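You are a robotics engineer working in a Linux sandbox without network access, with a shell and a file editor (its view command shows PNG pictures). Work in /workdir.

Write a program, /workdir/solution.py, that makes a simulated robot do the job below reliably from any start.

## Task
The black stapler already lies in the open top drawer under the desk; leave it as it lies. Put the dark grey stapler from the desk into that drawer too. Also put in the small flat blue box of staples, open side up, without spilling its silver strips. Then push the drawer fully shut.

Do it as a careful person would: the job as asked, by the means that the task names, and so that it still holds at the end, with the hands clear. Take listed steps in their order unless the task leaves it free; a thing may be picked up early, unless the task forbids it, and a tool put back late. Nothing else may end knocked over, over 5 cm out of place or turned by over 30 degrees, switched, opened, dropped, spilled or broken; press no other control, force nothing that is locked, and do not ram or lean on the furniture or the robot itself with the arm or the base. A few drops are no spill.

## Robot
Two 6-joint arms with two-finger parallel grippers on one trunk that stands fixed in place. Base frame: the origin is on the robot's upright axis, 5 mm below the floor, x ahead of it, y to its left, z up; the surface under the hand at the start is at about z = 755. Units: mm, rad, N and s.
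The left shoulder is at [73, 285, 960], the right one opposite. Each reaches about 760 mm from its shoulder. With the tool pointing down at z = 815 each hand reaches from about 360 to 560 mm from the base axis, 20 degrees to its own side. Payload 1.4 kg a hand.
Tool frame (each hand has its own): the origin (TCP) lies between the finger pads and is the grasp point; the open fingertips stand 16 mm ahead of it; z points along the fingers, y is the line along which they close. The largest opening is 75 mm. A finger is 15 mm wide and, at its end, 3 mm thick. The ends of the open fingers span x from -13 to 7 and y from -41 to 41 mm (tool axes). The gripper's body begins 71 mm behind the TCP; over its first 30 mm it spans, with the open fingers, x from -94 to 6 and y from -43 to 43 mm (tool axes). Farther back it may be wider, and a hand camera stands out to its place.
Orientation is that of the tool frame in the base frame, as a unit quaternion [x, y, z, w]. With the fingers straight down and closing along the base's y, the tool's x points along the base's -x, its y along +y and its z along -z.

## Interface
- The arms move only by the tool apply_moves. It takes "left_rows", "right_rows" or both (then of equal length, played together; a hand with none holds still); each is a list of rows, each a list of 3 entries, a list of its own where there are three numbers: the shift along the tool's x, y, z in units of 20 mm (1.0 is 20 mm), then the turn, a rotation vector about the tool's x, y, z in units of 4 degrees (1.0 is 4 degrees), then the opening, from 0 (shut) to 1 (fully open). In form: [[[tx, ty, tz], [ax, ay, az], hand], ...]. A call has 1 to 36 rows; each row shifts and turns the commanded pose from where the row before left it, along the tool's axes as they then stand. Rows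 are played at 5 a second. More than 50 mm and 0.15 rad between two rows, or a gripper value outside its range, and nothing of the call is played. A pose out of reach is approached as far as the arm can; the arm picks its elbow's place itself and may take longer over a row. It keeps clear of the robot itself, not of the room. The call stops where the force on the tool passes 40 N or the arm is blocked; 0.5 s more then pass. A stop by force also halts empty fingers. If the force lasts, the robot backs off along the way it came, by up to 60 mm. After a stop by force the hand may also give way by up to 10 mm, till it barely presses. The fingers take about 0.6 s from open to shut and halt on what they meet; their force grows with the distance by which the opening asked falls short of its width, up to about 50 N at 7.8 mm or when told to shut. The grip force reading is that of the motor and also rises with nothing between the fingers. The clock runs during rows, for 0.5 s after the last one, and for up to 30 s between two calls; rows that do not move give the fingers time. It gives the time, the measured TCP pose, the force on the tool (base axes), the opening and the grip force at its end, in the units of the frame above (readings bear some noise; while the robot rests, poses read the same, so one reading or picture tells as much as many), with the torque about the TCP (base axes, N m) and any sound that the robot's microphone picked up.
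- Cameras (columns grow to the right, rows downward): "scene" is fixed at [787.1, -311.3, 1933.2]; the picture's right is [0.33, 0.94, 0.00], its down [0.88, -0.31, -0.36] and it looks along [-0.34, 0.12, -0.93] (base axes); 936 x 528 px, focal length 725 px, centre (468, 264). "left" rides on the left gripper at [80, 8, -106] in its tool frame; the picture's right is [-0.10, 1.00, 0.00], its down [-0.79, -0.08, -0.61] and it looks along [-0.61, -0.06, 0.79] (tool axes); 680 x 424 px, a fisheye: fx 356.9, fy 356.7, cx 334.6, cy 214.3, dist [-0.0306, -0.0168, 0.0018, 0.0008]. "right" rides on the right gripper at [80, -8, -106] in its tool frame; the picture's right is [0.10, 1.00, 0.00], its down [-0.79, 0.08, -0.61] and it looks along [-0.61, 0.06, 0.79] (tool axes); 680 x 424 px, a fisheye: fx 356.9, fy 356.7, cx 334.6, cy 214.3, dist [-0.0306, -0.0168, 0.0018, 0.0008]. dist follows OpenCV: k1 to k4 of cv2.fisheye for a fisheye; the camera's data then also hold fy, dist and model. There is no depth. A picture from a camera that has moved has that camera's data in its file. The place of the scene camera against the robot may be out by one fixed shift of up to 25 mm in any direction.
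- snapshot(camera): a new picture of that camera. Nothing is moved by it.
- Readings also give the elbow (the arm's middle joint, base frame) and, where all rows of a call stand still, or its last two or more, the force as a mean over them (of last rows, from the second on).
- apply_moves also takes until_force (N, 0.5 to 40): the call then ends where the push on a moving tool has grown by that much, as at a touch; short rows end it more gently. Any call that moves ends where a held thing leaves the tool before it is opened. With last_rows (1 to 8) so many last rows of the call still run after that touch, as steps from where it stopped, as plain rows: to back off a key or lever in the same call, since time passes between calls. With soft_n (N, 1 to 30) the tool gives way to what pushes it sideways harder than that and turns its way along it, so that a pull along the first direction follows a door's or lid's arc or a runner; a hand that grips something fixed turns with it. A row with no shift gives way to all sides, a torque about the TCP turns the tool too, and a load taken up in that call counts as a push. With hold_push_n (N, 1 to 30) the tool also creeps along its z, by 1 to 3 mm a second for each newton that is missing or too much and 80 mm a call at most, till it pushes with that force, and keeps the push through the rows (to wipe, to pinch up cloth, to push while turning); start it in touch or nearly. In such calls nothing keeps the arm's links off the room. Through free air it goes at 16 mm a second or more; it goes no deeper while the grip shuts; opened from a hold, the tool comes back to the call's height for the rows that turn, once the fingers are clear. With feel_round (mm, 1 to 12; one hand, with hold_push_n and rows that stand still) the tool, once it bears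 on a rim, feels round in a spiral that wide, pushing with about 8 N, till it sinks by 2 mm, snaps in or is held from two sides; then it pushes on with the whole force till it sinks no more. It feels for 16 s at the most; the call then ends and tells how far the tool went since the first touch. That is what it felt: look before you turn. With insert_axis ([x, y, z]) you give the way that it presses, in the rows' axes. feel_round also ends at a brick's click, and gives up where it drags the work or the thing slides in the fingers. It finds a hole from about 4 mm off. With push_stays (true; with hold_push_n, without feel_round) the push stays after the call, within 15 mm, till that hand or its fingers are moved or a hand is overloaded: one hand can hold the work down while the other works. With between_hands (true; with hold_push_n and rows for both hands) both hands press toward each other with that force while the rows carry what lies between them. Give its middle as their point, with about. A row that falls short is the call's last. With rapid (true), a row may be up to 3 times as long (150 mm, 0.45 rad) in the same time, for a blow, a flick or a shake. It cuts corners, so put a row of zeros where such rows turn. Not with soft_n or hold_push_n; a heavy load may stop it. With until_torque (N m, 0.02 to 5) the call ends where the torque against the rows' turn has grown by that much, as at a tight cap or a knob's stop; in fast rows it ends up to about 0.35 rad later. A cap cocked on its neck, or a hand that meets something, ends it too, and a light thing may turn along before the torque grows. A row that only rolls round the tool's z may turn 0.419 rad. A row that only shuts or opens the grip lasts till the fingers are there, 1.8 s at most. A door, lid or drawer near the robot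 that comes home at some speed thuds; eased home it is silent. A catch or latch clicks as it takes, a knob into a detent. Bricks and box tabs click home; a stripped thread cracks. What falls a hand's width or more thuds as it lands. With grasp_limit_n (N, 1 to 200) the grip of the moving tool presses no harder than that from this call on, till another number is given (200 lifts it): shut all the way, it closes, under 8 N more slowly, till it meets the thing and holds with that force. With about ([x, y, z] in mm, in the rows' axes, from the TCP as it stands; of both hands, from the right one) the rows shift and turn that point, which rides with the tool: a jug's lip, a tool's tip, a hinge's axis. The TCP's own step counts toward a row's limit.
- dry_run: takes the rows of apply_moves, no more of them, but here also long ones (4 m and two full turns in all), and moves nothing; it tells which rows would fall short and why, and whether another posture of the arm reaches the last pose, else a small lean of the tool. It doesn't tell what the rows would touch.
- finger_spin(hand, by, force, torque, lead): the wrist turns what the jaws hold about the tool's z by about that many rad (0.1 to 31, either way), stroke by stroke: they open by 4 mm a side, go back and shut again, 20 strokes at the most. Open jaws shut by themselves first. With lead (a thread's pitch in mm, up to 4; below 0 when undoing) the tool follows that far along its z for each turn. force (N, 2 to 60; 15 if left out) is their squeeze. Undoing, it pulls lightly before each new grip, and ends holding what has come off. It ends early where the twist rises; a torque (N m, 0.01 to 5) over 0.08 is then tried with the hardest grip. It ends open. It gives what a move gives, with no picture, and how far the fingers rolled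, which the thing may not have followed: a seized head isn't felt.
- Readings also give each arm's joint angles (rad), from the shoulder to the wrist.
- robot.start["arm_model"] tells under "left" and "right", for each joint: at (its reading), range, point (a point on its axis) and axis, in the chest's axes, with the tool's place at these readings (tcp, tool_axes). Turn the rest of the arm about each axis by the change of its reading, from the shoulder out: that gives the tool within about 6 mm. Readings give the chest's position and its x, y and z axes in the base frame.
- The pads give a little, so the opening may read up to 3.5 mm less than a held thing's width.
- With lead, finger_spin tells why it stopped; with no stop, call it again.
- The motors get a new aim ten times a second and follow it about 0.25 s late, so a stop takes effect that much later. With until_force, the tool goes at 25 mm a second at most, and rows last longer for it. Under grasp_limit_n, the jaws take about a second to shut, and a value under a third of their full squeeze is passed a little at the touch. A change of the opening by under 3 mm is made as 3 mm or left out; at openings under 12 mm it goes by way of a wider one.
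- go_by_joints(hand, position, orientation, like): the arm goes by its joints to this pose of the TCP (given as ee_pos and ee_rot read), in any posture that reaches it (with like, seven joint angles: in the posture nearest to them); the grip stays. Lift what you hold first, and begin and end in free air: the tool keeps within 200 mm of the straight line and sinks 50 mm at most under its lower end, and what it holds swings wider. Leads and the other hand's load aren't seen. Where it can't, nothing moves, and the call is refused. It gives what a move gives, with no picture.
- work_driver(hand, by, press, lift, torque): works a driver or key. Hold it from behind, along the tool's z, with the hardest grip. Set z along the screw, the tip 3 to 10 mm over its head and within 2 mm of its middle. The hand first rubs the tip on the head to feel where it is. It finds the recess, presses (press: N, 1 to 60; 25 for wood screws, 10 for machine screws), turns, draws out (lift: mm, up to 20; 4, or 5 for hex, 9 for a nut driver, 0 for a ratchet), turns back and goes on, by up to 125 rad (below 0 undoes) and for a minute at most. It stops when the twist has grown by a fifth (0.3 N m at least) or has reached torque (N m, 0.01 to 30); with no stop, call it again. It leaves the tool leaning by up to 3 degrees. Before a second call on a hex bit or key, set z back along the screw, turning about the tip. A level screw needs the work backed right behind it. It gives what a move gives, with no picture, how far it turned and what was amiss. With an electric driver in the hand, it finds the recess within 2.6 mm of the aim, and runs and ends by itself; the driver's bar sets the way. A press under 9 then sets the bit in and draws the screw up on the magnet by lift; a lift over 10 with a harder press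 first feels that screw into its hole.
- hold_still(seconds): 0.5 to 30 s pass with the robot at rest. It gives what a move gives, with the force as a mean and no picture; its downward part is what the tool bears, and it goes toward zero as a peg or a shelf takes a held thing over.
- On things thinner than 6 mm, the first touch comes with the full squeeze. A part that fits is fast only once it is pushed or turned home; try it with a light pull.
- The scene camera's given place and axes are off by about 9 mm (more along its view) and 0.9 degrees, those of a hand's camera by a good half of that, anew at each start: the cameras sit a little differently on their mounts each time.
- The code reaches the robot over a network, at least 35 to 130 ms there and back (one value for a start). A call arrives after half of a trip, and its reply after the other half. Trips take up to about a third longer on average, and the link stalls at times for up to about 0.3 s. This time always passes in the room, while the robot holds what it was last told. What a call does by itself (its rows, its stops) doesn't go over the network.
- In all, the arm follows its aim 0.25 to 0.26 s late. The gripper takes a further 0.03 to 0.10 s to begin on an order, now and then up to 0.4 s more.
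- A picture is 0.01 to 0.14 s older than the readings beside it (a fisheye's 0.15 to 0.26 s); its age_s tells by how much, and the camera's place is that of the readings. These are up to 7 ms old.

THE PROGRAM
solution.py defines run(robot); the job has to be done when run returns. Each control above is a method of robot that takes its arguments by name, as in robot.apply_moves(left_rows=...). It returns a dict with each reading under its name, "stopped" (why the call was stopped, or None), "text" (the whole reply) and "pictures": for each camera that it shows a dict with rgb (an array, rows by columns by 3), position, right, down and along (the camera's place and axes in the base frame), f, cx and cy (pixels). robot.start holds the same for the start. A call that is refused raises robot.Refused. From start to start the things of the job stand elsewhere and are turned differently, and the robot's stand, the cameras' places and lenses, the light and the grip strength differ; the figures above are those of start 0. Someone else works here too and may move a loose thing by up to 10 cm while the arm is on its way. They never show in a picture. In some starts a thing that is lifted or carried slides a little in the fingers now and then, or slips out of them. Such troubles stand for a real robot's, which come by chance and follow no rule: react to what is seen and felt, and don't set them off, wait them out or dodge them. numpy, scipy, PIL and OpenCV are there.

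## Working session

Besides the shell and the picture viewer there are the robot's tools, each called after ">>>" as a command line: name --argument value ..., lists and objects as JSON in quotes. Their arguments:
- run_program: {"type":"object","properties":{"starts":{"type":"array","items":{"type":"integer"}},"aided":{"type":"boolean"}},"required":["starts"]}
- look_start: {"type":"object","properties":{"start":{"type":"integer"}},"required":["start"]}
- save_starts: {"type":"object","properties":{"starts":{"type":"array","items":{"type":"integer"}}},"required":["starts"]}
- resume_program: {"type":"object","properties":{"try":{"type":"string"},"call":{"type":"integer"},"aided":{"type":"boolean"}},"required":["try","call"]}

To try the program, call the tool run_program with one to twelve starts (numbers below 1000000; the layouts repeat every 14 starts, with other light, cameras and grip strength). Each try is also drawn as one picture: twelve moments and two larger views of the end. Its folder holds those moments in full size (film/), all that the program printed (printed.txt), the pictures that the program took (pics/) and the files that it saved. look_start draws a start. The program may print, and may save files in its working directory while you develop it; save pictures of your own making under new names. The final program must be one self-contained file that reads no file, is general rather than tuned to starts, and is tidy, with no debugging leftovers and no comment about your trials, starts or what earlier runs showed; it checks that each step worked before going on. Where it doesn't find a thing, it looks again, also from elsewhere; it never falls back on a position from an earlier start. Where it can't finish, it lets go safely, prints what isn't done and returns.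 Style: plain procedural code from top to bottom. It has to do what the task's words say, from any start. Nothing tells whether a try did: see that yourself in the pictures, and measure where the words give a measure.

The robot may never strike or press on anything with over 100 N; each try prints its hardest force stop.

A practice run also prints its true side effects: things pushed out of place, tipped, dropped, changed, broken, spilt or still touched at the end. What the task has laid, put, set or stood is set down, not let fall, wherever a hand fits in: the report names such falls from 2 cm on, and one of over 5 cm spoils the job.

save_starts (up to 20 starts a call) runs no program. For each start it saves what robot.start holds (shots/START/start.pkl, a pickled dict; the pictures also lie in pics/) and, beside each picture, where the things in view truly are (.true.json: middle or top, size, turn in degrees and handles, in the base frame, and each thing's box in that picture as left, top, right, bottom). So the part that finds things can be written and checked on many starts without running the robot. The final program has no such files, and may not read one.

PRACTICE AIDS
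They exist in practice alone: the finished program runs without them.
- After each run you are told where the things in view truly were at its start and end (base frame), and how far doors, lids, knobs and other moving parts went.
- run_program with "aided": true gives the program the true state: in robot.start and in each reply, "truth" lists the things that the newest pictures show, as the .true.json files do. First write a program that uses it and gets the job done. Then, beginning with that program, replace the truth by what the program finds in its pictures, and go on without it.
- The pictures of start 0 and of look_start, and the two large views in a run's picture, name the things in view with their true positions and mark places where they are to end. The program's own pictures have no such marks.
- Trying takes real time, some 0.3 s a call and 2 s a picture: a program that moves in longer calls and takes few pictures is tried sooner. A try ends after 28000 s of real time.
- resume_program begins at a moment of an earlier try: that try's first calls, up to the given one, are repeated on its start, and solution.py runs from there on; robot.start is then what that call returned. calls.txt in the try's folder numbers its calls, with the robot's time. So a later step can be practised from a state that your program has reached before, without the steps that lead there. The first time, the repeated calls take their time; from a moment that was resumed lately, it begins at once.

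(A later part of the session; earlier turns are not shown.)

>>> run_program --starts '[600,601,602,603,604,605,606,607,608,609,610,611]'

```text
start 600: the program ran to its end; ended at 254 s after 147 calls; force stops 0; side effects: none; picture: runs/033_start600/film.png
truly, at the start (base frame, mm): grey stapler middle [456.0, -211.0, 771.0], turned -141.0 degrees; top desk drawer top [457.0, 200.0, 475.0], turned -141.0 degrees; staple box middle [558.0, -61.0, 762.0], turned -141.0 degrees; top drawer middle [450.0, 212.0, 502.0], slid to 341.0 (shut 0.0, open 350.0); invoice top sheet middle [299.0, -643.0, 756.0], its own corners [[283.0, -516.0, 756.0], [174.0, -616.0, 756.0], [315.0, -771.0, 756.0], [425.0, -671.0, 756.0]], 100% lying open; invoice bottom sheet middle [294.0, -643.0, 755.0], its own corners [[275.0, -517.0, 755.0], [168.0, -619.0, 755.0], [314.0, -770.0, 755.0], [420.0, -668.0, 755.0]], 100% lying open; grey stapler lever middle [461.0, -217.0, 799.0], turned to -0.0 degrees (shut 0.0, open 10.0); grey stapler magazine middle [454.0, -209.0, 787.0], turned to 0.0 degrees (shut 0.0, open 6.0); grey stapler release button middle [412.0, -157.0, 771.0], slid to -0.0 (shut 0.0, open 3.0); drawer key middle [223.0, 244.0, 584.0], turned to 0.0 degrees (shut 0.0, open 90.0); order form top sheet middle [149.0, -760.0, 756.0], its own corners [[149.0, -632.0, 756.0], [28.0, -717.0, 756.0], [150.0, -888.0, 756.0], [270.0, -803.0, 756.0]], 100% lying open; order form bottom sheet middle [144.0, -760.0, 755.0], its own corners [[140.0, -632.0, 755.0], [22.0, -721.0, 755.0], [148.0, -889.0, 755.0], [266.0, -800.0, 755.0]], 100% lying open; staple strip middle [578.0, -45.0, 762.0], turned -144.0 degrees; staple strip middle [559.0, -62.0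, 762.0], turned -141.0 degrees; staple strip middle [540.0, -79.0, 762.0], turned -138.0 degrees
truly, at the end (base frame, mm): top drawer middle [666.0, -52.0, 502.0], slid to -0.0 (shut 0.0, open 350.0); invoice top sheet middle [299.0, -643.0, 756.0], its own corners [[283.0, -516.0, 756.0], [174.0, -616.0, 756.0], [315.0, -771.0, 756.0], [425.0, -671.0, 756.0]], 100% lying open; invoice bottom sheet middle [294.0, -643.0, 755.0], its own corners [[275.0, -517.0, 755.0], [168.0, -619.0, 755.0], [314.0, -770.0, 755.0], [420.0, -668.0, 755.0]], 100% lying open; order form top sheet middle [149.0, -760.0, 756.0], its own corners [[149.0, -632.0, 756.0], [28.0, -717.0, 756.0], [150.0, -888.0, 756.0], [270.0, -803.0, 756.0]], 100% lying open; order form bottom sheet middle [144.0, -760.0, 755.0], its own corners [[140.0, -632.0, 755.0], [22.0, -721.0, 755.0], [148.0, -889.0, 755.0], [266.0, -800.0, 755.0]], 100% lying open
truly, parts that move: top drawer slides from 0 (shut) to 350 (open) mm: 341 at the start, 0 to 341 on the way, -0 at the end; grey stapler lever turns from 0 (shut) to 10 (open) degrees: -0 at the start, -0 to -0 on the way, -0 at the end; grey stapler magazine turns from 0 (shut) to 6 (open) degrees: 0 at the start, 0 to 0 on the way, 0 at the end; grey stapler release button slides from 0 (shut) to 3 (open) mm: -0 at the start, -0 to -0 on the way, -0 at the end; drawer key turns from 0 (shut) to 90 (open) degrees: 0 at the start, 0 to 0 on the way, 0 at the end; lock bar slides from 0 (shut) to 6 (open) mm: -0 at the start, -0 to -0 on the way, -0 at the end; black stapler lever turns from 0 (shut) to 12 (open) degrees: -0 at the start, -0 to -0 on the way, -0 at the end; black stapler tray slides from 0 (shut) to 82 (open) mm: 0.2 at the start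, 0.2 to 0.2 on the way, 0.2 at the end
Done: both things are in the drawer and it is shut.

start 601: the program ran to its end; ended at 154 s after 85 calls; force stops 0; side effects: none; picture: runs/033_start601/film.png
truly, at the start (base frame, mm): grey stapler middle [228.0, -417.0, 774.0], turned 156.0 degrees; top desk drawer top [455.0, -47.0, 478.0], turned 177.0 degrees; staple box middle [352.0, -307.0, 765.0], turned 177.0 degrees; top drawer middle [456.0, -33.0, 505.0], slid to 341.0 (shut 0.0, open 350.0); grey stapler release button middle [257.0, -353.0, 773.0], slid to -0.0 (shut 0.0, open 3.0); staple strip middle [326.0, -308.0, 765.0], turned 180.0 degrees; grey stapler lever middle [225.0, -424.0, 802.0], turned to -0.0 degrees (shut 0.0, open 10.0); staple strip middle [352.0, -309.0, 765.0], turned 177.0 degrees; staple strip middle [378.0, -309.0, 765.0], turned 174.0 degrees; drawer key middle [311.0, 144.0, 587.0], turned to 0.0 degrees (shut 0.0, open 90.0)
truly, at the end (base frame, mm): top drawer middle [438.0, -373.0, 505.0], slid to -0.0 (shut 0.0, open 350.0); white box lid middle [443.0, -853.0, 942.0], turned 177.0 degrees; drawer key middle [293.0, -197.0, 587.0], turned to 0.0 degrees (shut 0.0, open 90.0)
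truly, parts that move: top drawer slides from 0 (shut) to 350 (open) mm: 341 at the start, 0 to 341 on the way, -0 at the end; grey stapler release button slides from 0 (shut) to 3 (open) mm: -0 at the start, -0 to -0 on the way, -0 at the end; grey stapler lever turns from 0 (shut) to 10 (open) degrees: -0 at the start, -0 to -0 on the way, -0 at the end; drawer key turns from 0 (shut) to 90 (open) degrees: 0 at the start, 0 to 0 on the way, 0 at the end; grey stapler tray slides from 0 (shut) to 82 (open) mm: 0.2 at the start, 0.2 to 0.2 on the way, 0.2 at the end; black stapler lever turns from 0 (shut) to 12 (open) degrees: -0 at the start, -0 to -0 on the way, -0 at the end; middle drawer slides from 0 (shut) to 350 (open) mm: 0 at the start, 0 to 0 on the way, 0 at the end; lock bar slides from 0 (shut) to 6 (open) mm: -0 at the start, -0 to -0 on the way, -0 at the end
Done: both things are in the drawer and it is shut.

start 602: the program ran to its end; ended at 176 s after 95 calls; force stops 0; side effects: none; picture: runs/033_start602/film.png
truly, at the start (base frame, mm): grey stapler middle [236.0, -370.0, 769.0], turned 89.0 degrees; top desk drawer top [525.0, -103.0, 473.0], turned 175.0 degrees; staple box middle [415.0, -361.0, 760.0], turned 175.0 degrees; top drawer middle [527.0, -90.0, 500.0], slid to 341.0 (shut 0.0, open 350.0); grey stapler lever middle [228.0, -370.0, 797.0], turned to -0.0 degrees (shut 0.0, open 10.0); grey stapler magazine middle [240.0, -370.0, 784.0], turned to 0.0 degrees (shut 0.0, open 6.0); grey stapler tray middle [225.0, -370.0, 780.0], slid to 0.2 (shut 0.0, open 82.0); staple strip middle [389.0, -361.0, 760.0], turned 178.0 degrees; staple strip middle [415.0, -362.0, 760.0], turned 175.0 degrees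; staple strip middle [441.0, -363.0, 760.0], turned 172.0 degrees; drawer key middle [388.0, 91.0, 582.0], turned to 0.0 degrees (shut 0.0, open 90.0)
truly, at the end (base frame, mm): top drawer middle [498.0, -430.0, 500.0], slid to -0.0 (shut 0.0, open 350.0); drawer key middle [359.0, -248.0, 582.0], turned to 0.0 degrees (shut 0.0, open 90.0)
truly, parts that move: top drawer slides from 0 (shut) to 350 (open) mm: 341 at the start, -0 to 341.4 on the way, -0 at the end; grey stapler lever turns from 0 (shut) to 10 (open) degrees: -0 at the start, -0 to -0 on the way, -0 at the end; grey stapler magazine turns from 0 (shut) to 6 (open) degrees: 0 at the start, 0 to 0 on the way, 0 at the end; grey stapler tray slides from 0 (shut) to 82 (open) mm: 0.2 at the start, 0.2 to 0.2 on the way, 0.2 at the end; drawer key turns from 0 (shut) to 90 (open) degrees: 0 at the start, 0 to 0 on the way, 0 at the end; black stapler lever turns from 0 (shut) to 12 (open) degrees: -0 at the start, -0 to -0 on the way, -0 at the end; black stapler release button slides from 0 (shut) to 3 (open) mm: -0 at the start, -0 to -0 on the way, -0 at the end; lock bar slides from 0 (shut) to 6 (open) mm: -0 at the start, -0 to -0 on the way, -0 at the end
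Done: both things are in the drawer and it is shut.

start 603: the program ran to its end; ended at 159 s after 89 calls; force stops 0; side effects: none; picture: runs/033_start603/film.png
truly, at the start (base frame, mm): grey stapler middle [278.0, -373.0, 767.0], turned 93.0 degrees; top desk drawer top [518.0, -62.0, 471.0], turned 176.0 degrees; staple box middle [411.0, -320.0, 758.0], turned 176.0 degrees; top drawer middle [520.0, -48.0, 498.0], slid to 341.0 (shut 0.0, open 350.0); grey stapler lever middle [271.0, -373.0, 795.0], turned to -0.0 degrees (shut 0.0, open 10.0); grey stapler magazine middle [282.0, -372.0, 783.0], turned to 0.0 degrees (shut 0.0, open 6.0); grey stapler tray middle [267.0, -373.0, 778.0], slid to 0.2 (shut 0.0, open 82.0); staple strip middle [385.0, -320.0, 758.0], turned 179.0 degrees; staple strip middle [411.0, -321.0, 758.0], turned 176.0 degrees; staple strip middle [437.0, -322.0, 758.0], turned 173.0 degrees; drawer key middle [379.0, 132.0, 580.0], turned to 0.0 degrees (shut 0.0, open 90.0)
truly, at the end (base frame, mm): top drawer middle [495.0, -388.0, 498.0], slid to -0.0 (shut 0.0, open 350.0); desk lamp middle [63.0, -821.0, 979.0], turned -94.0 degrees; drawer key middle [354.0, -208.0, 580.0], turned to 0.0 degrees (shut 0.0, open 90.0)
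truly, parts that move: top drawer slides from 0 (shut) to 350 (open) mm: 341 at the start, -0 to 341 on the way, -0 at the end; grey stapler lever turns from 0 (shut) to 10 (open) degrees: -0 at the start, -0 to -0 on the way, -0 at the end; grey stapler magazine turns from 0 (shut) to 6 (open) degrees: 0 at the start, 0 to 0 on the way, 0 at the end; grey stapler tray slides from 0 (shut) to 82 (open) mm: 0.2 at the start, 0.1 to 0.2 on the way, 0.1 at the end; drawer key turns from 0 (shut) to 90 (open) degrees: 0 at the start, 0 to 0 on the way, 0 at the end; black stapler lever turns from 0 (shut) to 12 (open) degrees: -0 at the start, -0 to -0 on the way, -0 at the end; black stapler release button slides from 0 (shut) to 3 (open) mm: -0 at the start, -0 to -0 on the way, -0 at the end; lock bar slides from 0 (shut) to 6 (open) mm: -0 at the start, -0 to -0 on the way, -0 at the end
Done: both things are in the drawer and it is shut.

start 604: the program ran to its end; ended at 270 s after 91 calls; force stops 0; side effects: grey stapler was dropped, not set down; grey stapler was let fall 25 cm into its place; picture: runs/033_start604/film.png
truly, at the start (base frame, mm): grey stapler middle [297.0, -283.0, 758.0], turned 39.0 degrees; top desk drawer top [489.0, -17.0, 462.0], turned -176.0 degrees; staple box middle [418.0, -288.0, 749.0], turned -176.0 degrees; top drawer middle [489.0, -3.0, 489.0], slid to 341.0 (shut 0.0, open 350.0); grey stapler lever middle [292.0, -277.0, 786.0], turned to -0.0 degrees (shut 0.0, open 10.0); grey stapler tray middle [290.0, -274.0, 769.0], slid to 0.2 (shut 0.0, open 82.0); staple strip middle [392.0, -291.0, 749.0], turned -173.0 degrees; staple strip middle [418.0, -289.0, 749.0], turned -176.0 degrees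; staple strip middle [444.0, -286.0, 749.0], turned -179.0 degrees; drawer key middle [325.0, 156.0, 571.0], turned to 0.0 degrees (shut 0.0, open 90.0)
truly, at the end (base frame, mm): top drawer middle [510.0, -343.0, 489.0], slid to -0.0 (shut 0.0, open 350.0); desk lamp middle [141.0, -831.0, 970.0], turned -86.0 degrees
truly, parts that move: top drawer slides from 0 (shut) to 350 (open) mm: 341 at the start, 0 to 341.2 on the way, -0 at the end; grey stapler lever turns from 0 (shut) to 10 (open) degrees: -0 at the start, -0 to -0 on the way, -0 at the end; grey stapler tray slides from 0 (shut) to 82 (open) mm: 0.2 at the start, 0 to 0.2 on the way, 0 at the end; drawer key turns from 0 (shut) to 90 (open) degrees: 0 at the start, 0 to 0 on the way, 0 at the end; black stapler lever turns from 0 (shut) to 12 (open) degrees: -0 at the start, -0 to -0 on the way, -0 at the end; black stapler tray slides from 0 (shut) to 82 (open) mm: 0.2 at the start, 0.2 to 0.2 on the way, 0.2 at the end; black stapler magazine turns from 0 (shut) to 8 (open) degrees: 0 at the start, 0 to 0 on the way, 0 at the end; lock bar slides from 0 (shut) to 6 (open) mm: -0 at the start, -0 to -0 on the way, -0 at the end
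The stapler is not between the fingers; looking for it.
Not done: the stapler could not be taken and laid into the drawer.

start 605: the program ran to its end; ended at 165 s after 94 calls; force stops 0; side effects: none; picture: runs/033_start605/film.png
truly, at the start (base frame, mm): grey stapler middle [286.0, -376.0, 760.0], turned -11.0 degrees; top desk drawer top [534.0, -81.0, 464.0], turned 179.0 degrees; staple box middle [440.0, -345.0, 751.0], turned 179.0 degrees; top drawer middle [535.0, -67.0, 491.0], slid to 341.0 (shut 0.0, open 350.0); grey stapler lever middle [288.0, -369.0, 788.0], turned to -0.0 degrees (shut 0.0, open 10.0); grey stapler tray middle [289.0, -365.0, 771.0], slid to 0.2 (shut 0.0, open 82.0); staple strip middle [414.0, -346.0, 751.0], turned -178.0 degrees; staple strip middle [440.0, -346.0, 751.0], turned 179.0 degrees; staple strip middle [466.0, -345.0, 751.0], turned 176.0 degrees; drawer key middle [385.0, 105.0, 573.0], turned to 0.0 degrees (shut 0.0, open 90.0)
truly, at the end (base frame, mm): top drawer middle [528.0, -408.0, 491.0], slid to -0.0 (shut 0.0, open 350.0); drawer key middle [377.0, -236.0, 573.0], turned to 0.0 degrees (shut 0.0, open 90.0)
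truly, parts that move: top drawer slides from 0 (shut) to 350 (open) mm: 341 at the start, -0 to 341 on the way, -0 at the end; grey stapler lever turns from 0 (shut) to 10 (open) degrees: -0 at the start, -0 to -0 on the way, -0 at the end; grey stapler tray slides from 0 (shut) to 82 (open) mm: 0.2 at the start, 0.1 to 0.2 on the way, 0.1 at the end; drawer key turns from 0 (shut) to 90 (open) degrees: 0 at the start, 0 to 0 on the way, 0 at the end; black stapler lever turns from 0 (shut) to 12 (open) degrees: -0 at the start, -0 to -0 on the way, -0 at the end; black stapler tray slides from 0 (shut) to 82 (open) mm: 0.2 at the start, 0.2 to 0.2 on the way, 0.2 at the end; black stapler magazine turns from 0 (shut) to 8 (open) degrees: 0 at the start, 0 to 0 on the way, 0 at the end; middle drawer slides from 0 (shut) to 350 (open) mm: 0 at the start, 0 to 0 on the way, 0 at the end
Done: both things are in the drawer and it is shut.

start 606: the program ran to its end; ended at 214 s after 117 calls; force stops 0; side effects: none; picture: runs/033_start606/film.png
truly, at the start (base frame, mm): grey stapler middle [297.0, -256.0, 772.0], turned -8.0 degrees; top desk drawer top [502.0, 41.0, 476.0], turned -176.0 degrees; staple box middle [431.0, -229.0, 763.0], turned -176.0 degrees; top drawer middle [503.0, 55.0, 503.0], slid to 341.0 (shut 0.0, open 350.0); grey stapler lever middle [298.0, -248.0, 800.0], turned to -0.0 degrees (shut 0.0, open 10.0); grey stapler tray middle [299.0, -244.0, 783.0], slid to 0.2 (shut 0.0, open 82.0); staple strip middle [405.0, -233.0, 763.0], turned -173.0 degrees; staple strip middle [431.0, -231.0, 763.0], turned -176.0 degrees; staple strip middle [457.0, -228.0, 763.0], turned -179.0 degrees; drawer key middle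 [338.0, 214.0, 585.0], turned to 0.0 degrees (shut 0.0, open 90.0)
truly, at the end (base frame, mm): top drawer middle [524.0, -285.0, 503.0], slid to -0.0 (shut 0.0, open 350.0); desk lamp middle [155.0, -773.0, 984.0], turned -86.0 degrees; desk lamp switch middle [229.0, -815.0, 778.0], slid to -0.0 (shut 0.0, open 2.0); white box lid middle [584.0, -761.0, 940.0], turned -176.0 degrees; desk lamp plug middle [361.0, -875.0, 926.0], turned -176.0 degrees; desk lamp cord middle [355.0, -839.0, 800.0]
truly, parts that move: top drawer slides from 0 (shut) to 350 (open) mm: 341 at the start, 0 to 341 on the way, -0 at the end; grey stapler lever turns from 0 (shut) to 10 (open) degrees: -0 at the start, -0 to -0 on the way, -0 at the end; grey stapler tray slides from 0 (shut) to 82 (open) mm: 0.2 at the start, 0.1 to 0.2 on the way, 0.2 at the end; drawer key turns from 0 (shut) to 90 (open) degrees: 0 at the start, 0 to 0 on the way, 0 at the end; grey stapler release button slides from 0 (shut) to 3 (open) mm: -0 at the start, -0 to -0 on the way, -0 at the end; grey stapler magazine turns from 0 (shut) to 6 (open) degrees: 0 at the start, 0 to 0 on the way, 0 at the end; black stapler lever turns from 0 (shut) to 12 (open) degrees: -0 at the start, -0 to -0 on the way, -0 at the end; black stapler magazine turns from 0 (shut) to 8 (open) degrees: 0 at the start, 0 to 0 on the way, 0 at the end
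Done: both things are in the drawer and it is shut.

start 607: the program ran to its end; ended at 259 s after 111 calls; force stops 0; side effects: none; picture: runs/033_start607/film.png
truly, at the start (base frame, mm): grey stapler middle [219.0, -373.0, 764.0], turned 172.0 degrees; top desk drawer top [463.0, 4.0, 468.0], turned -179.0 degrees; staple box middle [379.0, -263.0, 755.0], turned -179.0 degrees; top drawer middle [464.0, 18.0, 495.0], slid to 341.0 (shut 0.0, open 350.0); staple strip middle [353.0, -266.0, 755.0], turned -176.0 degrees; grey stapler release button middle [229.0, -304.0, 764.0], slid to -0.0 (shut 0.0, open 3.0); staple strip middle [379.0, -264.0, 755.0], turned -179.0 degrees; staple strip middle [405.0, -263.0, 755.0], turned 178.0 degrees; grey stapler lever middle [218.0, -380.0, 792.0], turned to -0.0 degrees (shut 0.0, open 10.0); drawer key middle [307.0, 184.0, 577.0], turned to 0.0 degrees (shut 0.0, open 90.0)
truly, at the end (base frame, mm): top drawer middle [469.0, -323.0, 495.0], slid to -0.0 (shut 0.0, open 350.0); desk lamp middle [78.0, -793.0, 976.0], turned -89.0 degrees; white box lid middle [507.0, -801.0, 932.0], turned -179.0 degrees; white storage box middle [507.0, -801.0, 848.0], turned -179.0 degrees
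truly, parts that move: top drawer slides from 0 (shut) to 350 (open) mm: 341 at the start, 0 to 341 on the way, -0 at the end; grey stapler release button slides from 0 (shut) to 3 (open) mm: -0 at the start, -0 to -0 on the way, -0 at the end; grey stapler lever turns from 0 (shut) to 10 (open) degrees: -0 at the start, -0 to -0 on the way, -0 at the end; drawer key turns from 0 (shut) to 90 (open) degrees: 0 at the start, 0 to 0 on the way, 0 at the end; black stapler lever turns from 0 (shut) to 12 (open) degrees: -0 at the start, -0 to -0 on the way, -0 at the end; middle drawer slides from 0 (shut) to 350 (open) mm: 0 at the start, 0 to 0 on the way, 0 at the end; bottom drawer slides from 0 (shut) to 350 (open) mm: 0 at the start, 0 to 0 on the way, 0 at the end; black stapler tray slides from 0 (shut) to 82 (open) mm: 0.2 at the start, 0.2 to 0.2 on the way, 0.2 at the end
The stapler is not between the fingers; looking for it.
Done: both things are in the drawer and it is shut.

start 608: the program ran to its end; ended at 166 s after 92 calls; force stops 0; side effects: none; picture: runs/033_start608/film.png
truly, at the start (base frame, mm): grey stapler middle [298.0, -267.0, 767.0], turned -171.0 degrees; top desk drawer top [534.0, 45.0, 471.0], turned -176.0 degrees; staple box middle [467.0, -227.0, 758.0], turned -176.0 degrees; top drawer middle [534.0, 59.0, 498.0], slid to 341.0 (shut 0.0, open 350.0); grey stapler lever middle [300.0, -275.0, 795.0], turned to -0.0 degrees (shut 0.0, open 10.0); grey stapler release button middle [288.0, -198.0, 767.0], slid to -0.0 (shut 0.0, open 3.0); staple strip middle [441.0, -231.0, 758.0], turned -173.0 degrees; staple strip middle [467.0, -228.0, 758.0], turned -176.0 degrees; staple strip middle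 [493.0, -225.0, 758.0], turned -179.0 degrees; drawer key middle [367.0, 215.0, 580.0], turned to 0.0 degrees (shut 0.0, open 90.0)
truly, at the end (base frame, mm): top drawer middle [560.0, -281.0, 498.0], slid to -0.0 (shut 0.0, open 350.0); desk lamp middle [199.0, -775.0, 979.0], turned -86.0 degrees; desk lamp switch middle [275.0, -816.0, 773.0], slid to -0.0 (shut 0.0, open 2.0); invoice top sheet middle [-79.0, -556.0, 752.0], its own corners [[-20.0, -442.0, 752.0], [-166.0, -461.0, 752.0], [-139.0, -669.0, 752.0], [8.0, -650.0, 752.0]], 100% lying open; desk lamp plug middle [407.0, -874.0, 921.0], turned -176.0 degrees
truly, parts that move: top drawer slides from 0 (shut) to 350 (open) mm: 341 at the start, -0 to 341 on the way, -0 at the end; grey stapler lever turns from 0 (shut) to 10 (open) degrees: -0 at the start, -0 to -0 on the way, -0 at the end; grey stapler release button slides from 0 (shut) to 3 (open) mm: -0 at the start, -0 to -0 on the way, -0 at the end; drawer key turns from 0 (shut) to 90 (open) degrees: 0 at the start, 0 to 0 on the way, 0 at the end; black stapler lever turns from 0 (shut) to 12 (open) degrees: -0 at the start, -0 to -0 on the way, -0 at the end; black stapler magazine turns from 0 (shut) to 8 (open) degrees: 0 at the start, 0 to 0 on the way, 0 at the end; black stapler tray slides from 0 (shut) to 82 (open) mm: 0.2 at the start, 0.2 to 0.2 on the way, 0.2 at the end; middle drawer slides from 0 (shut) to 350 (open) mm: 0 at the start, 0 to 0 on the way, 0 at the end
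Done: both things are in the drawer and it is shut.

start 609: the program ran to its end; ended at 169 s after 93 calls; force stops 0; side effects: none; picture: runs/033_start609/film.png
truly, at the start (base frame, mm): grey stapler middle [242.0, -441.0, 763.0], turned 54.0 degrees; top desk drawer top [454.0, -93.0, 467.0], turned 174.0 degrees; staple box middle [339.0, -348.0, 754.0], turned 174.0 degrees; top drawer middle [457.0, -80.0, 494.0], slid to 341.0 (shut 0.0, open 350.0); grey stapler lever middle [236.0, -436.0, 791.0], turned to -0.0 degrees (shut 0.0, open 10.0); staple strip middle [313.0, -348.0, 754.0], turned 177.0 degrees; staple strip middle [339.0, -349.0, 754.0], turned 174.0 degrees; grey stapler magazine middle [245.0, -443.0, 779.0], turned to 0.0 degrees (shut 0.0, open 6.0); grey stapler tray middle [233.0, -434.0, 774.0], slid to 0.2 (shut 0.0, open 82.0); staple strip middle [364.0, -351.0, 754.0], turned 171.0 degrees; drawer key middle [321.0, 104.0, 576.0], turned to 0.0 degrees (shut 0.0, open 90.0)
truly, at the end (base frame, mm): top drawer middle [421.0, -419.0, 494.0], slid to -0.0 (shut 0.0, open 350.0); drawer key middle [285.0, -235.0, 576.0], turned to 0.0 degrees (shut 0.0, open 90.0)
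truly, parts that move: top drawer slides from 0 (shut) to 350 (open) mm: 341 at the start, 0 to 341.1 on the way, -0 at the end; grey stapler lever turns from 0 (shut) to 10 (open) degrees: -0 at the start, -0 to -0 on the way, -0 at the end; grey stapler magazine turns from 0 (shut) to 6 (open) degrees: 0 at the start, 0 to 0 on the way, 0 at the end; grey stapler tray slides from 0 (shut) to 82 (open) mm: 0.2 at the start, 0 to 0.2 on the way, 0 at the end; drawer key turns from 0 (shut) to 90 (open) degrees: 0 at the start, 0 to 0 on the way, 0 at the end; black stapler lever turns from 0 (shut) to 12 (open) degrees: -0 at the start, -0 to -0 on the way, -0 at the end; black stapler release button slides from 0 (shut) to 3 (open) mm: -0 at the start, -0 to -0 on the way, -0 at the end; middle drawer slides from 0 (shut) to 350 (open) mm: 0 at the start, 0 to 0 on the way, 0 at the end
Done: both things are in the drawer and it is shut.

start 610: the program ran to its end; ended at 273 s after 125 calls; force stops 0; side effects: none; picture: runs/033_start610/film.png
truly, at the start (base frame, mm): grey stapler middle [286.0, -449.0, 764.0], turned 47.0 degrees; top desk drawer top [520.0, -52.0, 468.0], turned -179.0 degrees; staple box middle [434.0, -319.0, 755.0], turned -179.0 degrees; top drawer middle [521.0, -38.0, 495.0], slid to 341.0 (shut 0.0, open 350.0); grey stapler lever middle [280.0, -444.0, 792.0], turned to -0.0 degrees (shut 0.0, open 10.0); grey stapler tray middle [277.0, -441.0, 775.0], slid to 0.2 (shut 0.0, open 82.0); staple strip middle [408.0, -321.0, 755.0], turned -176.0 degrees; grey stapler magazine middle [288.0, -451.0, 780.0], turned to 0.0 degrees (shut 0.0, open 6.0); staple strip middle [434.0, -320.0, 755.0], turned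 -179.0 degrees; staple strip middle [460.0, -318.0, 755.0], turned 178.0 degrees; drawer key middle [365.0, 129.0, 577.0], turned to 0.0 degrees (shut 0.0, open 90.0)
truly, at the end (base frame, mm): top drawer middle [524.0, -379.0, 495.0], slid to -0.0 (shut 0.0, open 350.0); desk lamp middle [130.0, -847.0, 976.0], turned -89.0 degrees
truly, parts that move: top drawer slides from 0 (shut) to 350 (open) mm: 341 at the start, -0 to 341 on the way, -0 at the end; grey stapler lever turns from 0 (shut) to 10 (open) degrees: -0 at the start, -0 to -0 on the way, -0 at the end; grey stapler tray slides from 0 (shut) to 82 (open) mm: 0.2 at the start, 0.1 to 0.2 on the way, 0.2 at the end; grey stapler magazine turns from 0 (shut) to 6 (open) degrees: 0 at the start, 0 to 0 on the way, 0 at the end; drawer key turns from 0 (shut) to 90 (open) degrees: 0 at the start, 0 to 0 on the way, 0 at the end; black stapler lever turns from 0 (shut) to 12 (open) degrees: -0 at the start, -0 to -0 on the way, -0 at the end; middle drawer slides from 0 (shut) to 350 (open) mm: 0 at the start, 0 to 0 on the way, 0 at the end; lock bar slides from 0 (shut) to 6 (open) mm: -0 at the start, -0 to -0 on the way, -0 at the end
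The stapler is not between the fingers; looking for it.
Done: both things are in the drawer and it is shut.

start 611: the program ran to its end; ended at 262 s after 124 calls; force stops 0; side effects: none; picture: runs/033_start611/film.png
truly, at the start (base frame, mm): grey stapler middle [301.0, -486.0, 770.0], turned -21.0 degrees; top desk drawer top [528.0, -105.0, 474.0], turned 175.0 degrees; staple box middle [415.0, -361.0, 761.0], turned 175.0 degrees; top drawer middle [530.0, -91.0, 501.0], slid to 341.0 (shut 0.0, open 350.0); grey stapler lever middle [304.0, -479.0, 798.0], turned to -0.0 degrees (shut 0.0, open 10.0); grey stapler tray middle [305.0, -476.0, 781.0], slid to 0.2 (shut 0.0, open 82.0); staple strip middle [389.0, -361.0, 761.0], turned 178.0 degrees; grey stapler magazine middle [300.0, -489.0, 786.0], turned to 0.0 degrees (shut 0.0, open 6.0); staple strip middle [415.0, -362.0, 761.0], turned 175.0 degrees; staple strip middle [441.0, -364.0, 761.0], turned 172.0 degrees; drawer key middle [392.0, 91.0, 583.0], turned to 0.0 degrees (shut 0.0, open 90.0)
truly, at the end (base frame, mm): top drawer middle [498.0, -431.0, 501.0], slid to -0.0 (shut 0.0, open 350.0); drawer key middle [361.0, -248.0, 583.0], turned to 0.0 degrees (shut 0.0, open 90.0)
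truly, parts that move: top drawer slides from 0 (shut) to 350 (open) mm: 341 at the start, -0 to 341 on the way, -0 at the end; grey stapler lever turns from 0 (shut) to 10 (open) degrees: -0 at the start, -0 to 6.3 on the way, -0 at the end; grey stapler tray slides from 0 (shut) to 82 (open) mm: 0.2 at the start, 0 to 0.2 on the way, 0 at the end; grey stapler magazine turns from 0 (shut) to 6 (open) degrees: 0 at the start, 0 to 6.3 on the way, 0 at the end; drawer key turns from 0 (shut) to 90 (open) degrees: 0 at the start, 0 to 0 on the way, 0 at the end; black stapler lever turns from 0 (shut) to 12 (open) degrees: -0 at the start, -0 to -0 on the way, -0 at the end; middle drawer slides from 0 (shut) to 350 (open) mm: 0 at the start, 0 to 0 on the way, 0 at the end; black stapler tray slides from 0 (shut) to 82 (open) mm: 0.2 at the start, 0.2 to 0.2 on the way, 0.2 at the end
The stapler is not between the fingers; looking for it.
Done: both things are in the drawer and it is shut.
```

```bash
cd /workdir/dev; export OMP_NUM_THREADS=1; python3 inside.py 033; cut -c1-200 ../runs/033_start604/calls.txt | sed -n 1,50p; ls ../runs/033_start604/pics | grep png | tr '\n' ' '
```

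```text
1 1.5 s snapshot
2 2.1 s snapshot
3 2.9 s snapshot
4 4.7 s snapshot
5 6.3 s snapshot
6 10.0 s snapshot
7 20.8 s apply_moves
8 24.0 s apply_moves
9 24.0 s snapshot
10 28.9 s apply_moves
11 29.0 s snapshot
12 31.0 s apply_moves
13 31.1 s snapshot
14 32.8 s apply_moves
15 34.6 s apply_moves
16 36.0 s apply_moves
17 36.9 s apply_moves
18 37.9 s apply_moves
19 38.9 s apply_moves
20 39.6 s apply_moves
21 41.8 s apply_moves
22 43.6 s apply_moves
23 43.7 s snapshot
24 53.0 s apply_moves
25 54.2 s apply_moves
26 55.7 s apply_moves
27 57.5 s apply_moves
28 57.6 s snapshot
29 71.0 s snapshot
30 92.0 s snapshot
31 102.4 s apply_moves
32 102.5 s snapshot
33 117.2 s apply_moves
34 117.2 s snapshot
35 141.1 s apply_moves
36 141.2 s snapshot
37 155.6 s apply_moves
38 155.6 s snapshot
39 178.9 s apply_moves
40 179.0 s snapshot
41 190.8 s apply_moves
42 190.9 s snapshot
43 192.9 s apply_moves
44 193.0 s snapshot
45 194.8 s apply_moves
46 194.8 s snapshot
47 196.4 s apply_moves
48 197.6 s apply_moves
49 198.6 s apply_moves
50 199.6 s apply_moves
000_left.png 000_right.png 000_scene.png 001_right.png 002_left.png 003_scene.png 004_scene.png 005_scene.png 006_right.png 010_right.png 013_right.png 015_right.png 027_right.png 033_scene.png 034_right.png 036_left.png 040_scene.png 043_right.png 046_right.png 049_right.png 052_right.png 055_right.png 057_right.png 059_right.png 069_right.png 073_right.png 075_right.png 087_right.png 088_scene.png 089_right.png 093_left.png 107_left.png 108_scene.png 
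```

View /workdir/runs/033_start604/film.png

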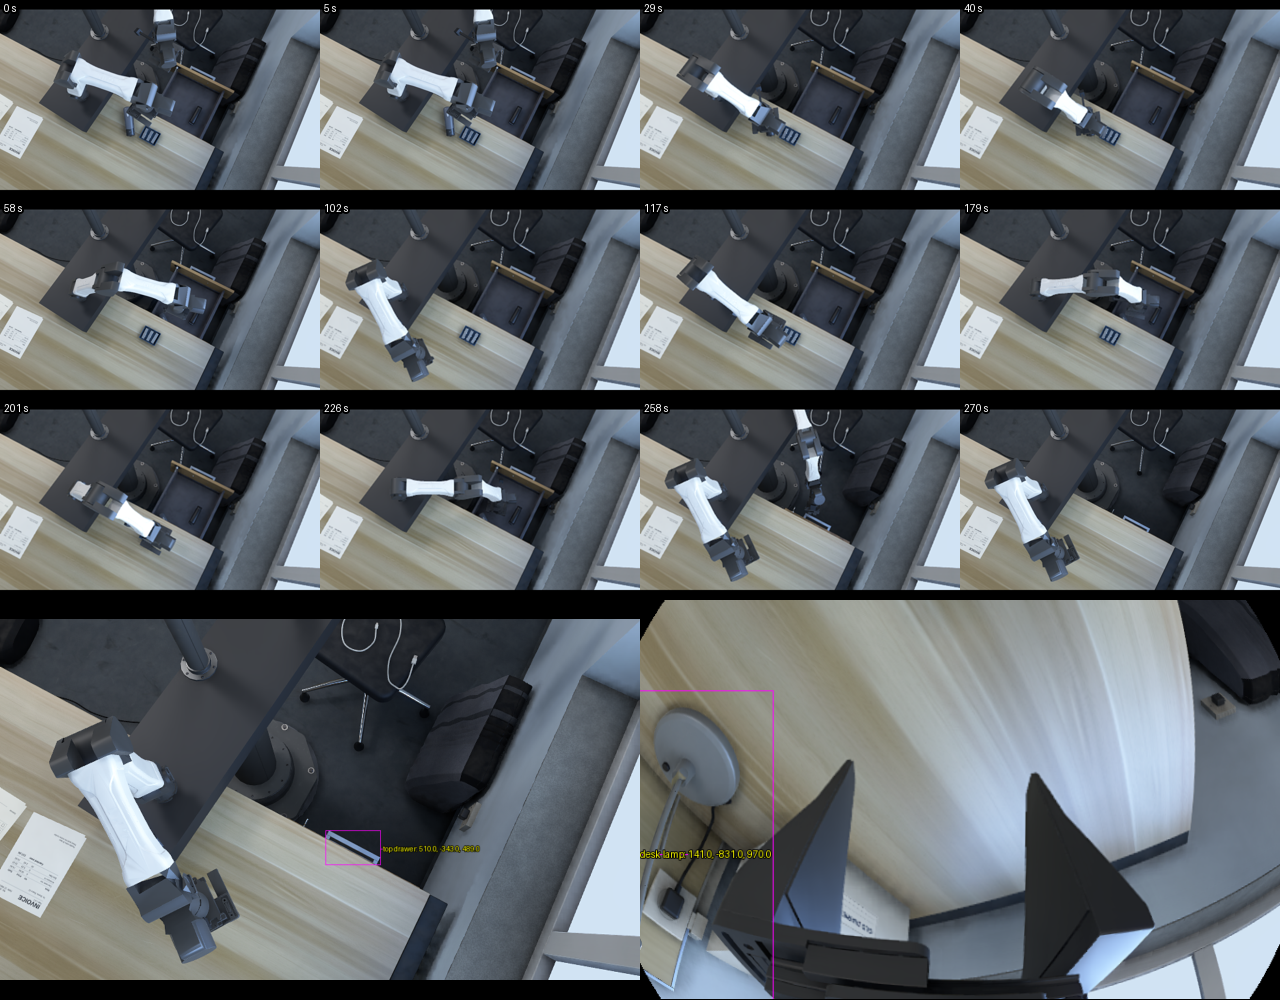

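```bash
cd /workdir/dev; python3 - <<'E'
from PIL import Image
import numpy as np
fs=['027_right','034_right','046_right','052_right']
ims=[np.array(Image.open(f'../runs/033_start604/pics/{f}.png').convert('RGB')) for f in fs]
ims=[(255*(i/255.)**0.6).astype('uint8') for i in ims]
Image.fromarray(np.vstack([np.hstack(ims[:2]),np.hstack(ims[2:])])).save('v604.png')
E
cat replay.py | head -60
```

```text
from u import *
import S,sys,glob,time
from multiprocessing import Pool
def one(run):
    out=[];st=None
    for tag,job,mk,dbg,P in looks(S,run):
        old=dict(job)
        if st is not None: job.update(state=st[0].copy(),doubt=st[1].copy())
        if st is not None and old['doubt'][4,4]==64 and abs(old['doubt'][4,:4]).sum()==0: S.expect_slid(job,old['state'][4],8)
        shot=mk();t=time.time()
        q,f=S.match(job,shot,dbg['things']);st=job['state'],job['doubt']
        cam=shot['camera']
        if cam=='scene':continue
        out.append((tag,cam,q,[(x['name'],x['frame'],round(float(x['found']),2)) for x in f],job['reading'],job['state'].copy(),time.time()-t))
    # error against final state
    res=[]
    for tag,cam,q,f,rd,s,t in out:
        j=S.read_joints(rd,cam);a=S.true_frames(job,cam,j,s)[-1];b=S.true_frames(job,cam,j)[-1]
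        res.append((tag,cam,q,f,(a-b)[:3,3],t))
    return res
if __name__=='__main__':
    runs=[d.split('/')[-1] for p in sys.argv[2:] for d in sorted(glob.glob('/workdir/runs/'+p))]
    R=Pool(2).map(one,runs,1)
    if sys.argv[1]=='v':
        for r in sum(R,[])[:14]:print(r[0],r[1],'%.2f'%r[2],r[3],r[4].round(1))
    else:
        A=sum(R,[]);q=np.array([r[2] for r in A]);q=q[q>0];f=np.array([x[2] for r in A for x in r[3] if x[1]=='desk']);h=np.array([x[2] for r in A for x in r[3] if x[1]=='tool'])
        print(len(A),'q %.3f p5 %.2f'%(q.mean(),np.percentile(q,5)),'lying %.3f <.7: %d'%(f.mean(),(f<.7).sum()),'held %.3f'%h.mean(),'t %.2f'%np.mean([r[5] for r in A]))
        e=np.array([np.linalg.norm(r[4]) for r in A if r[3]]);print('err mean %.2f p95 %.1f max %.1f'%(e.mean(),np.percentile(e,95),e.max()))
        print([(r[0],r[3][0][0][:3],r[3][0][2],round(float(r[2]),2)) for r in A if r[3] and r[3][0][1]=='desk' and r[3][0][2]<.66])
```

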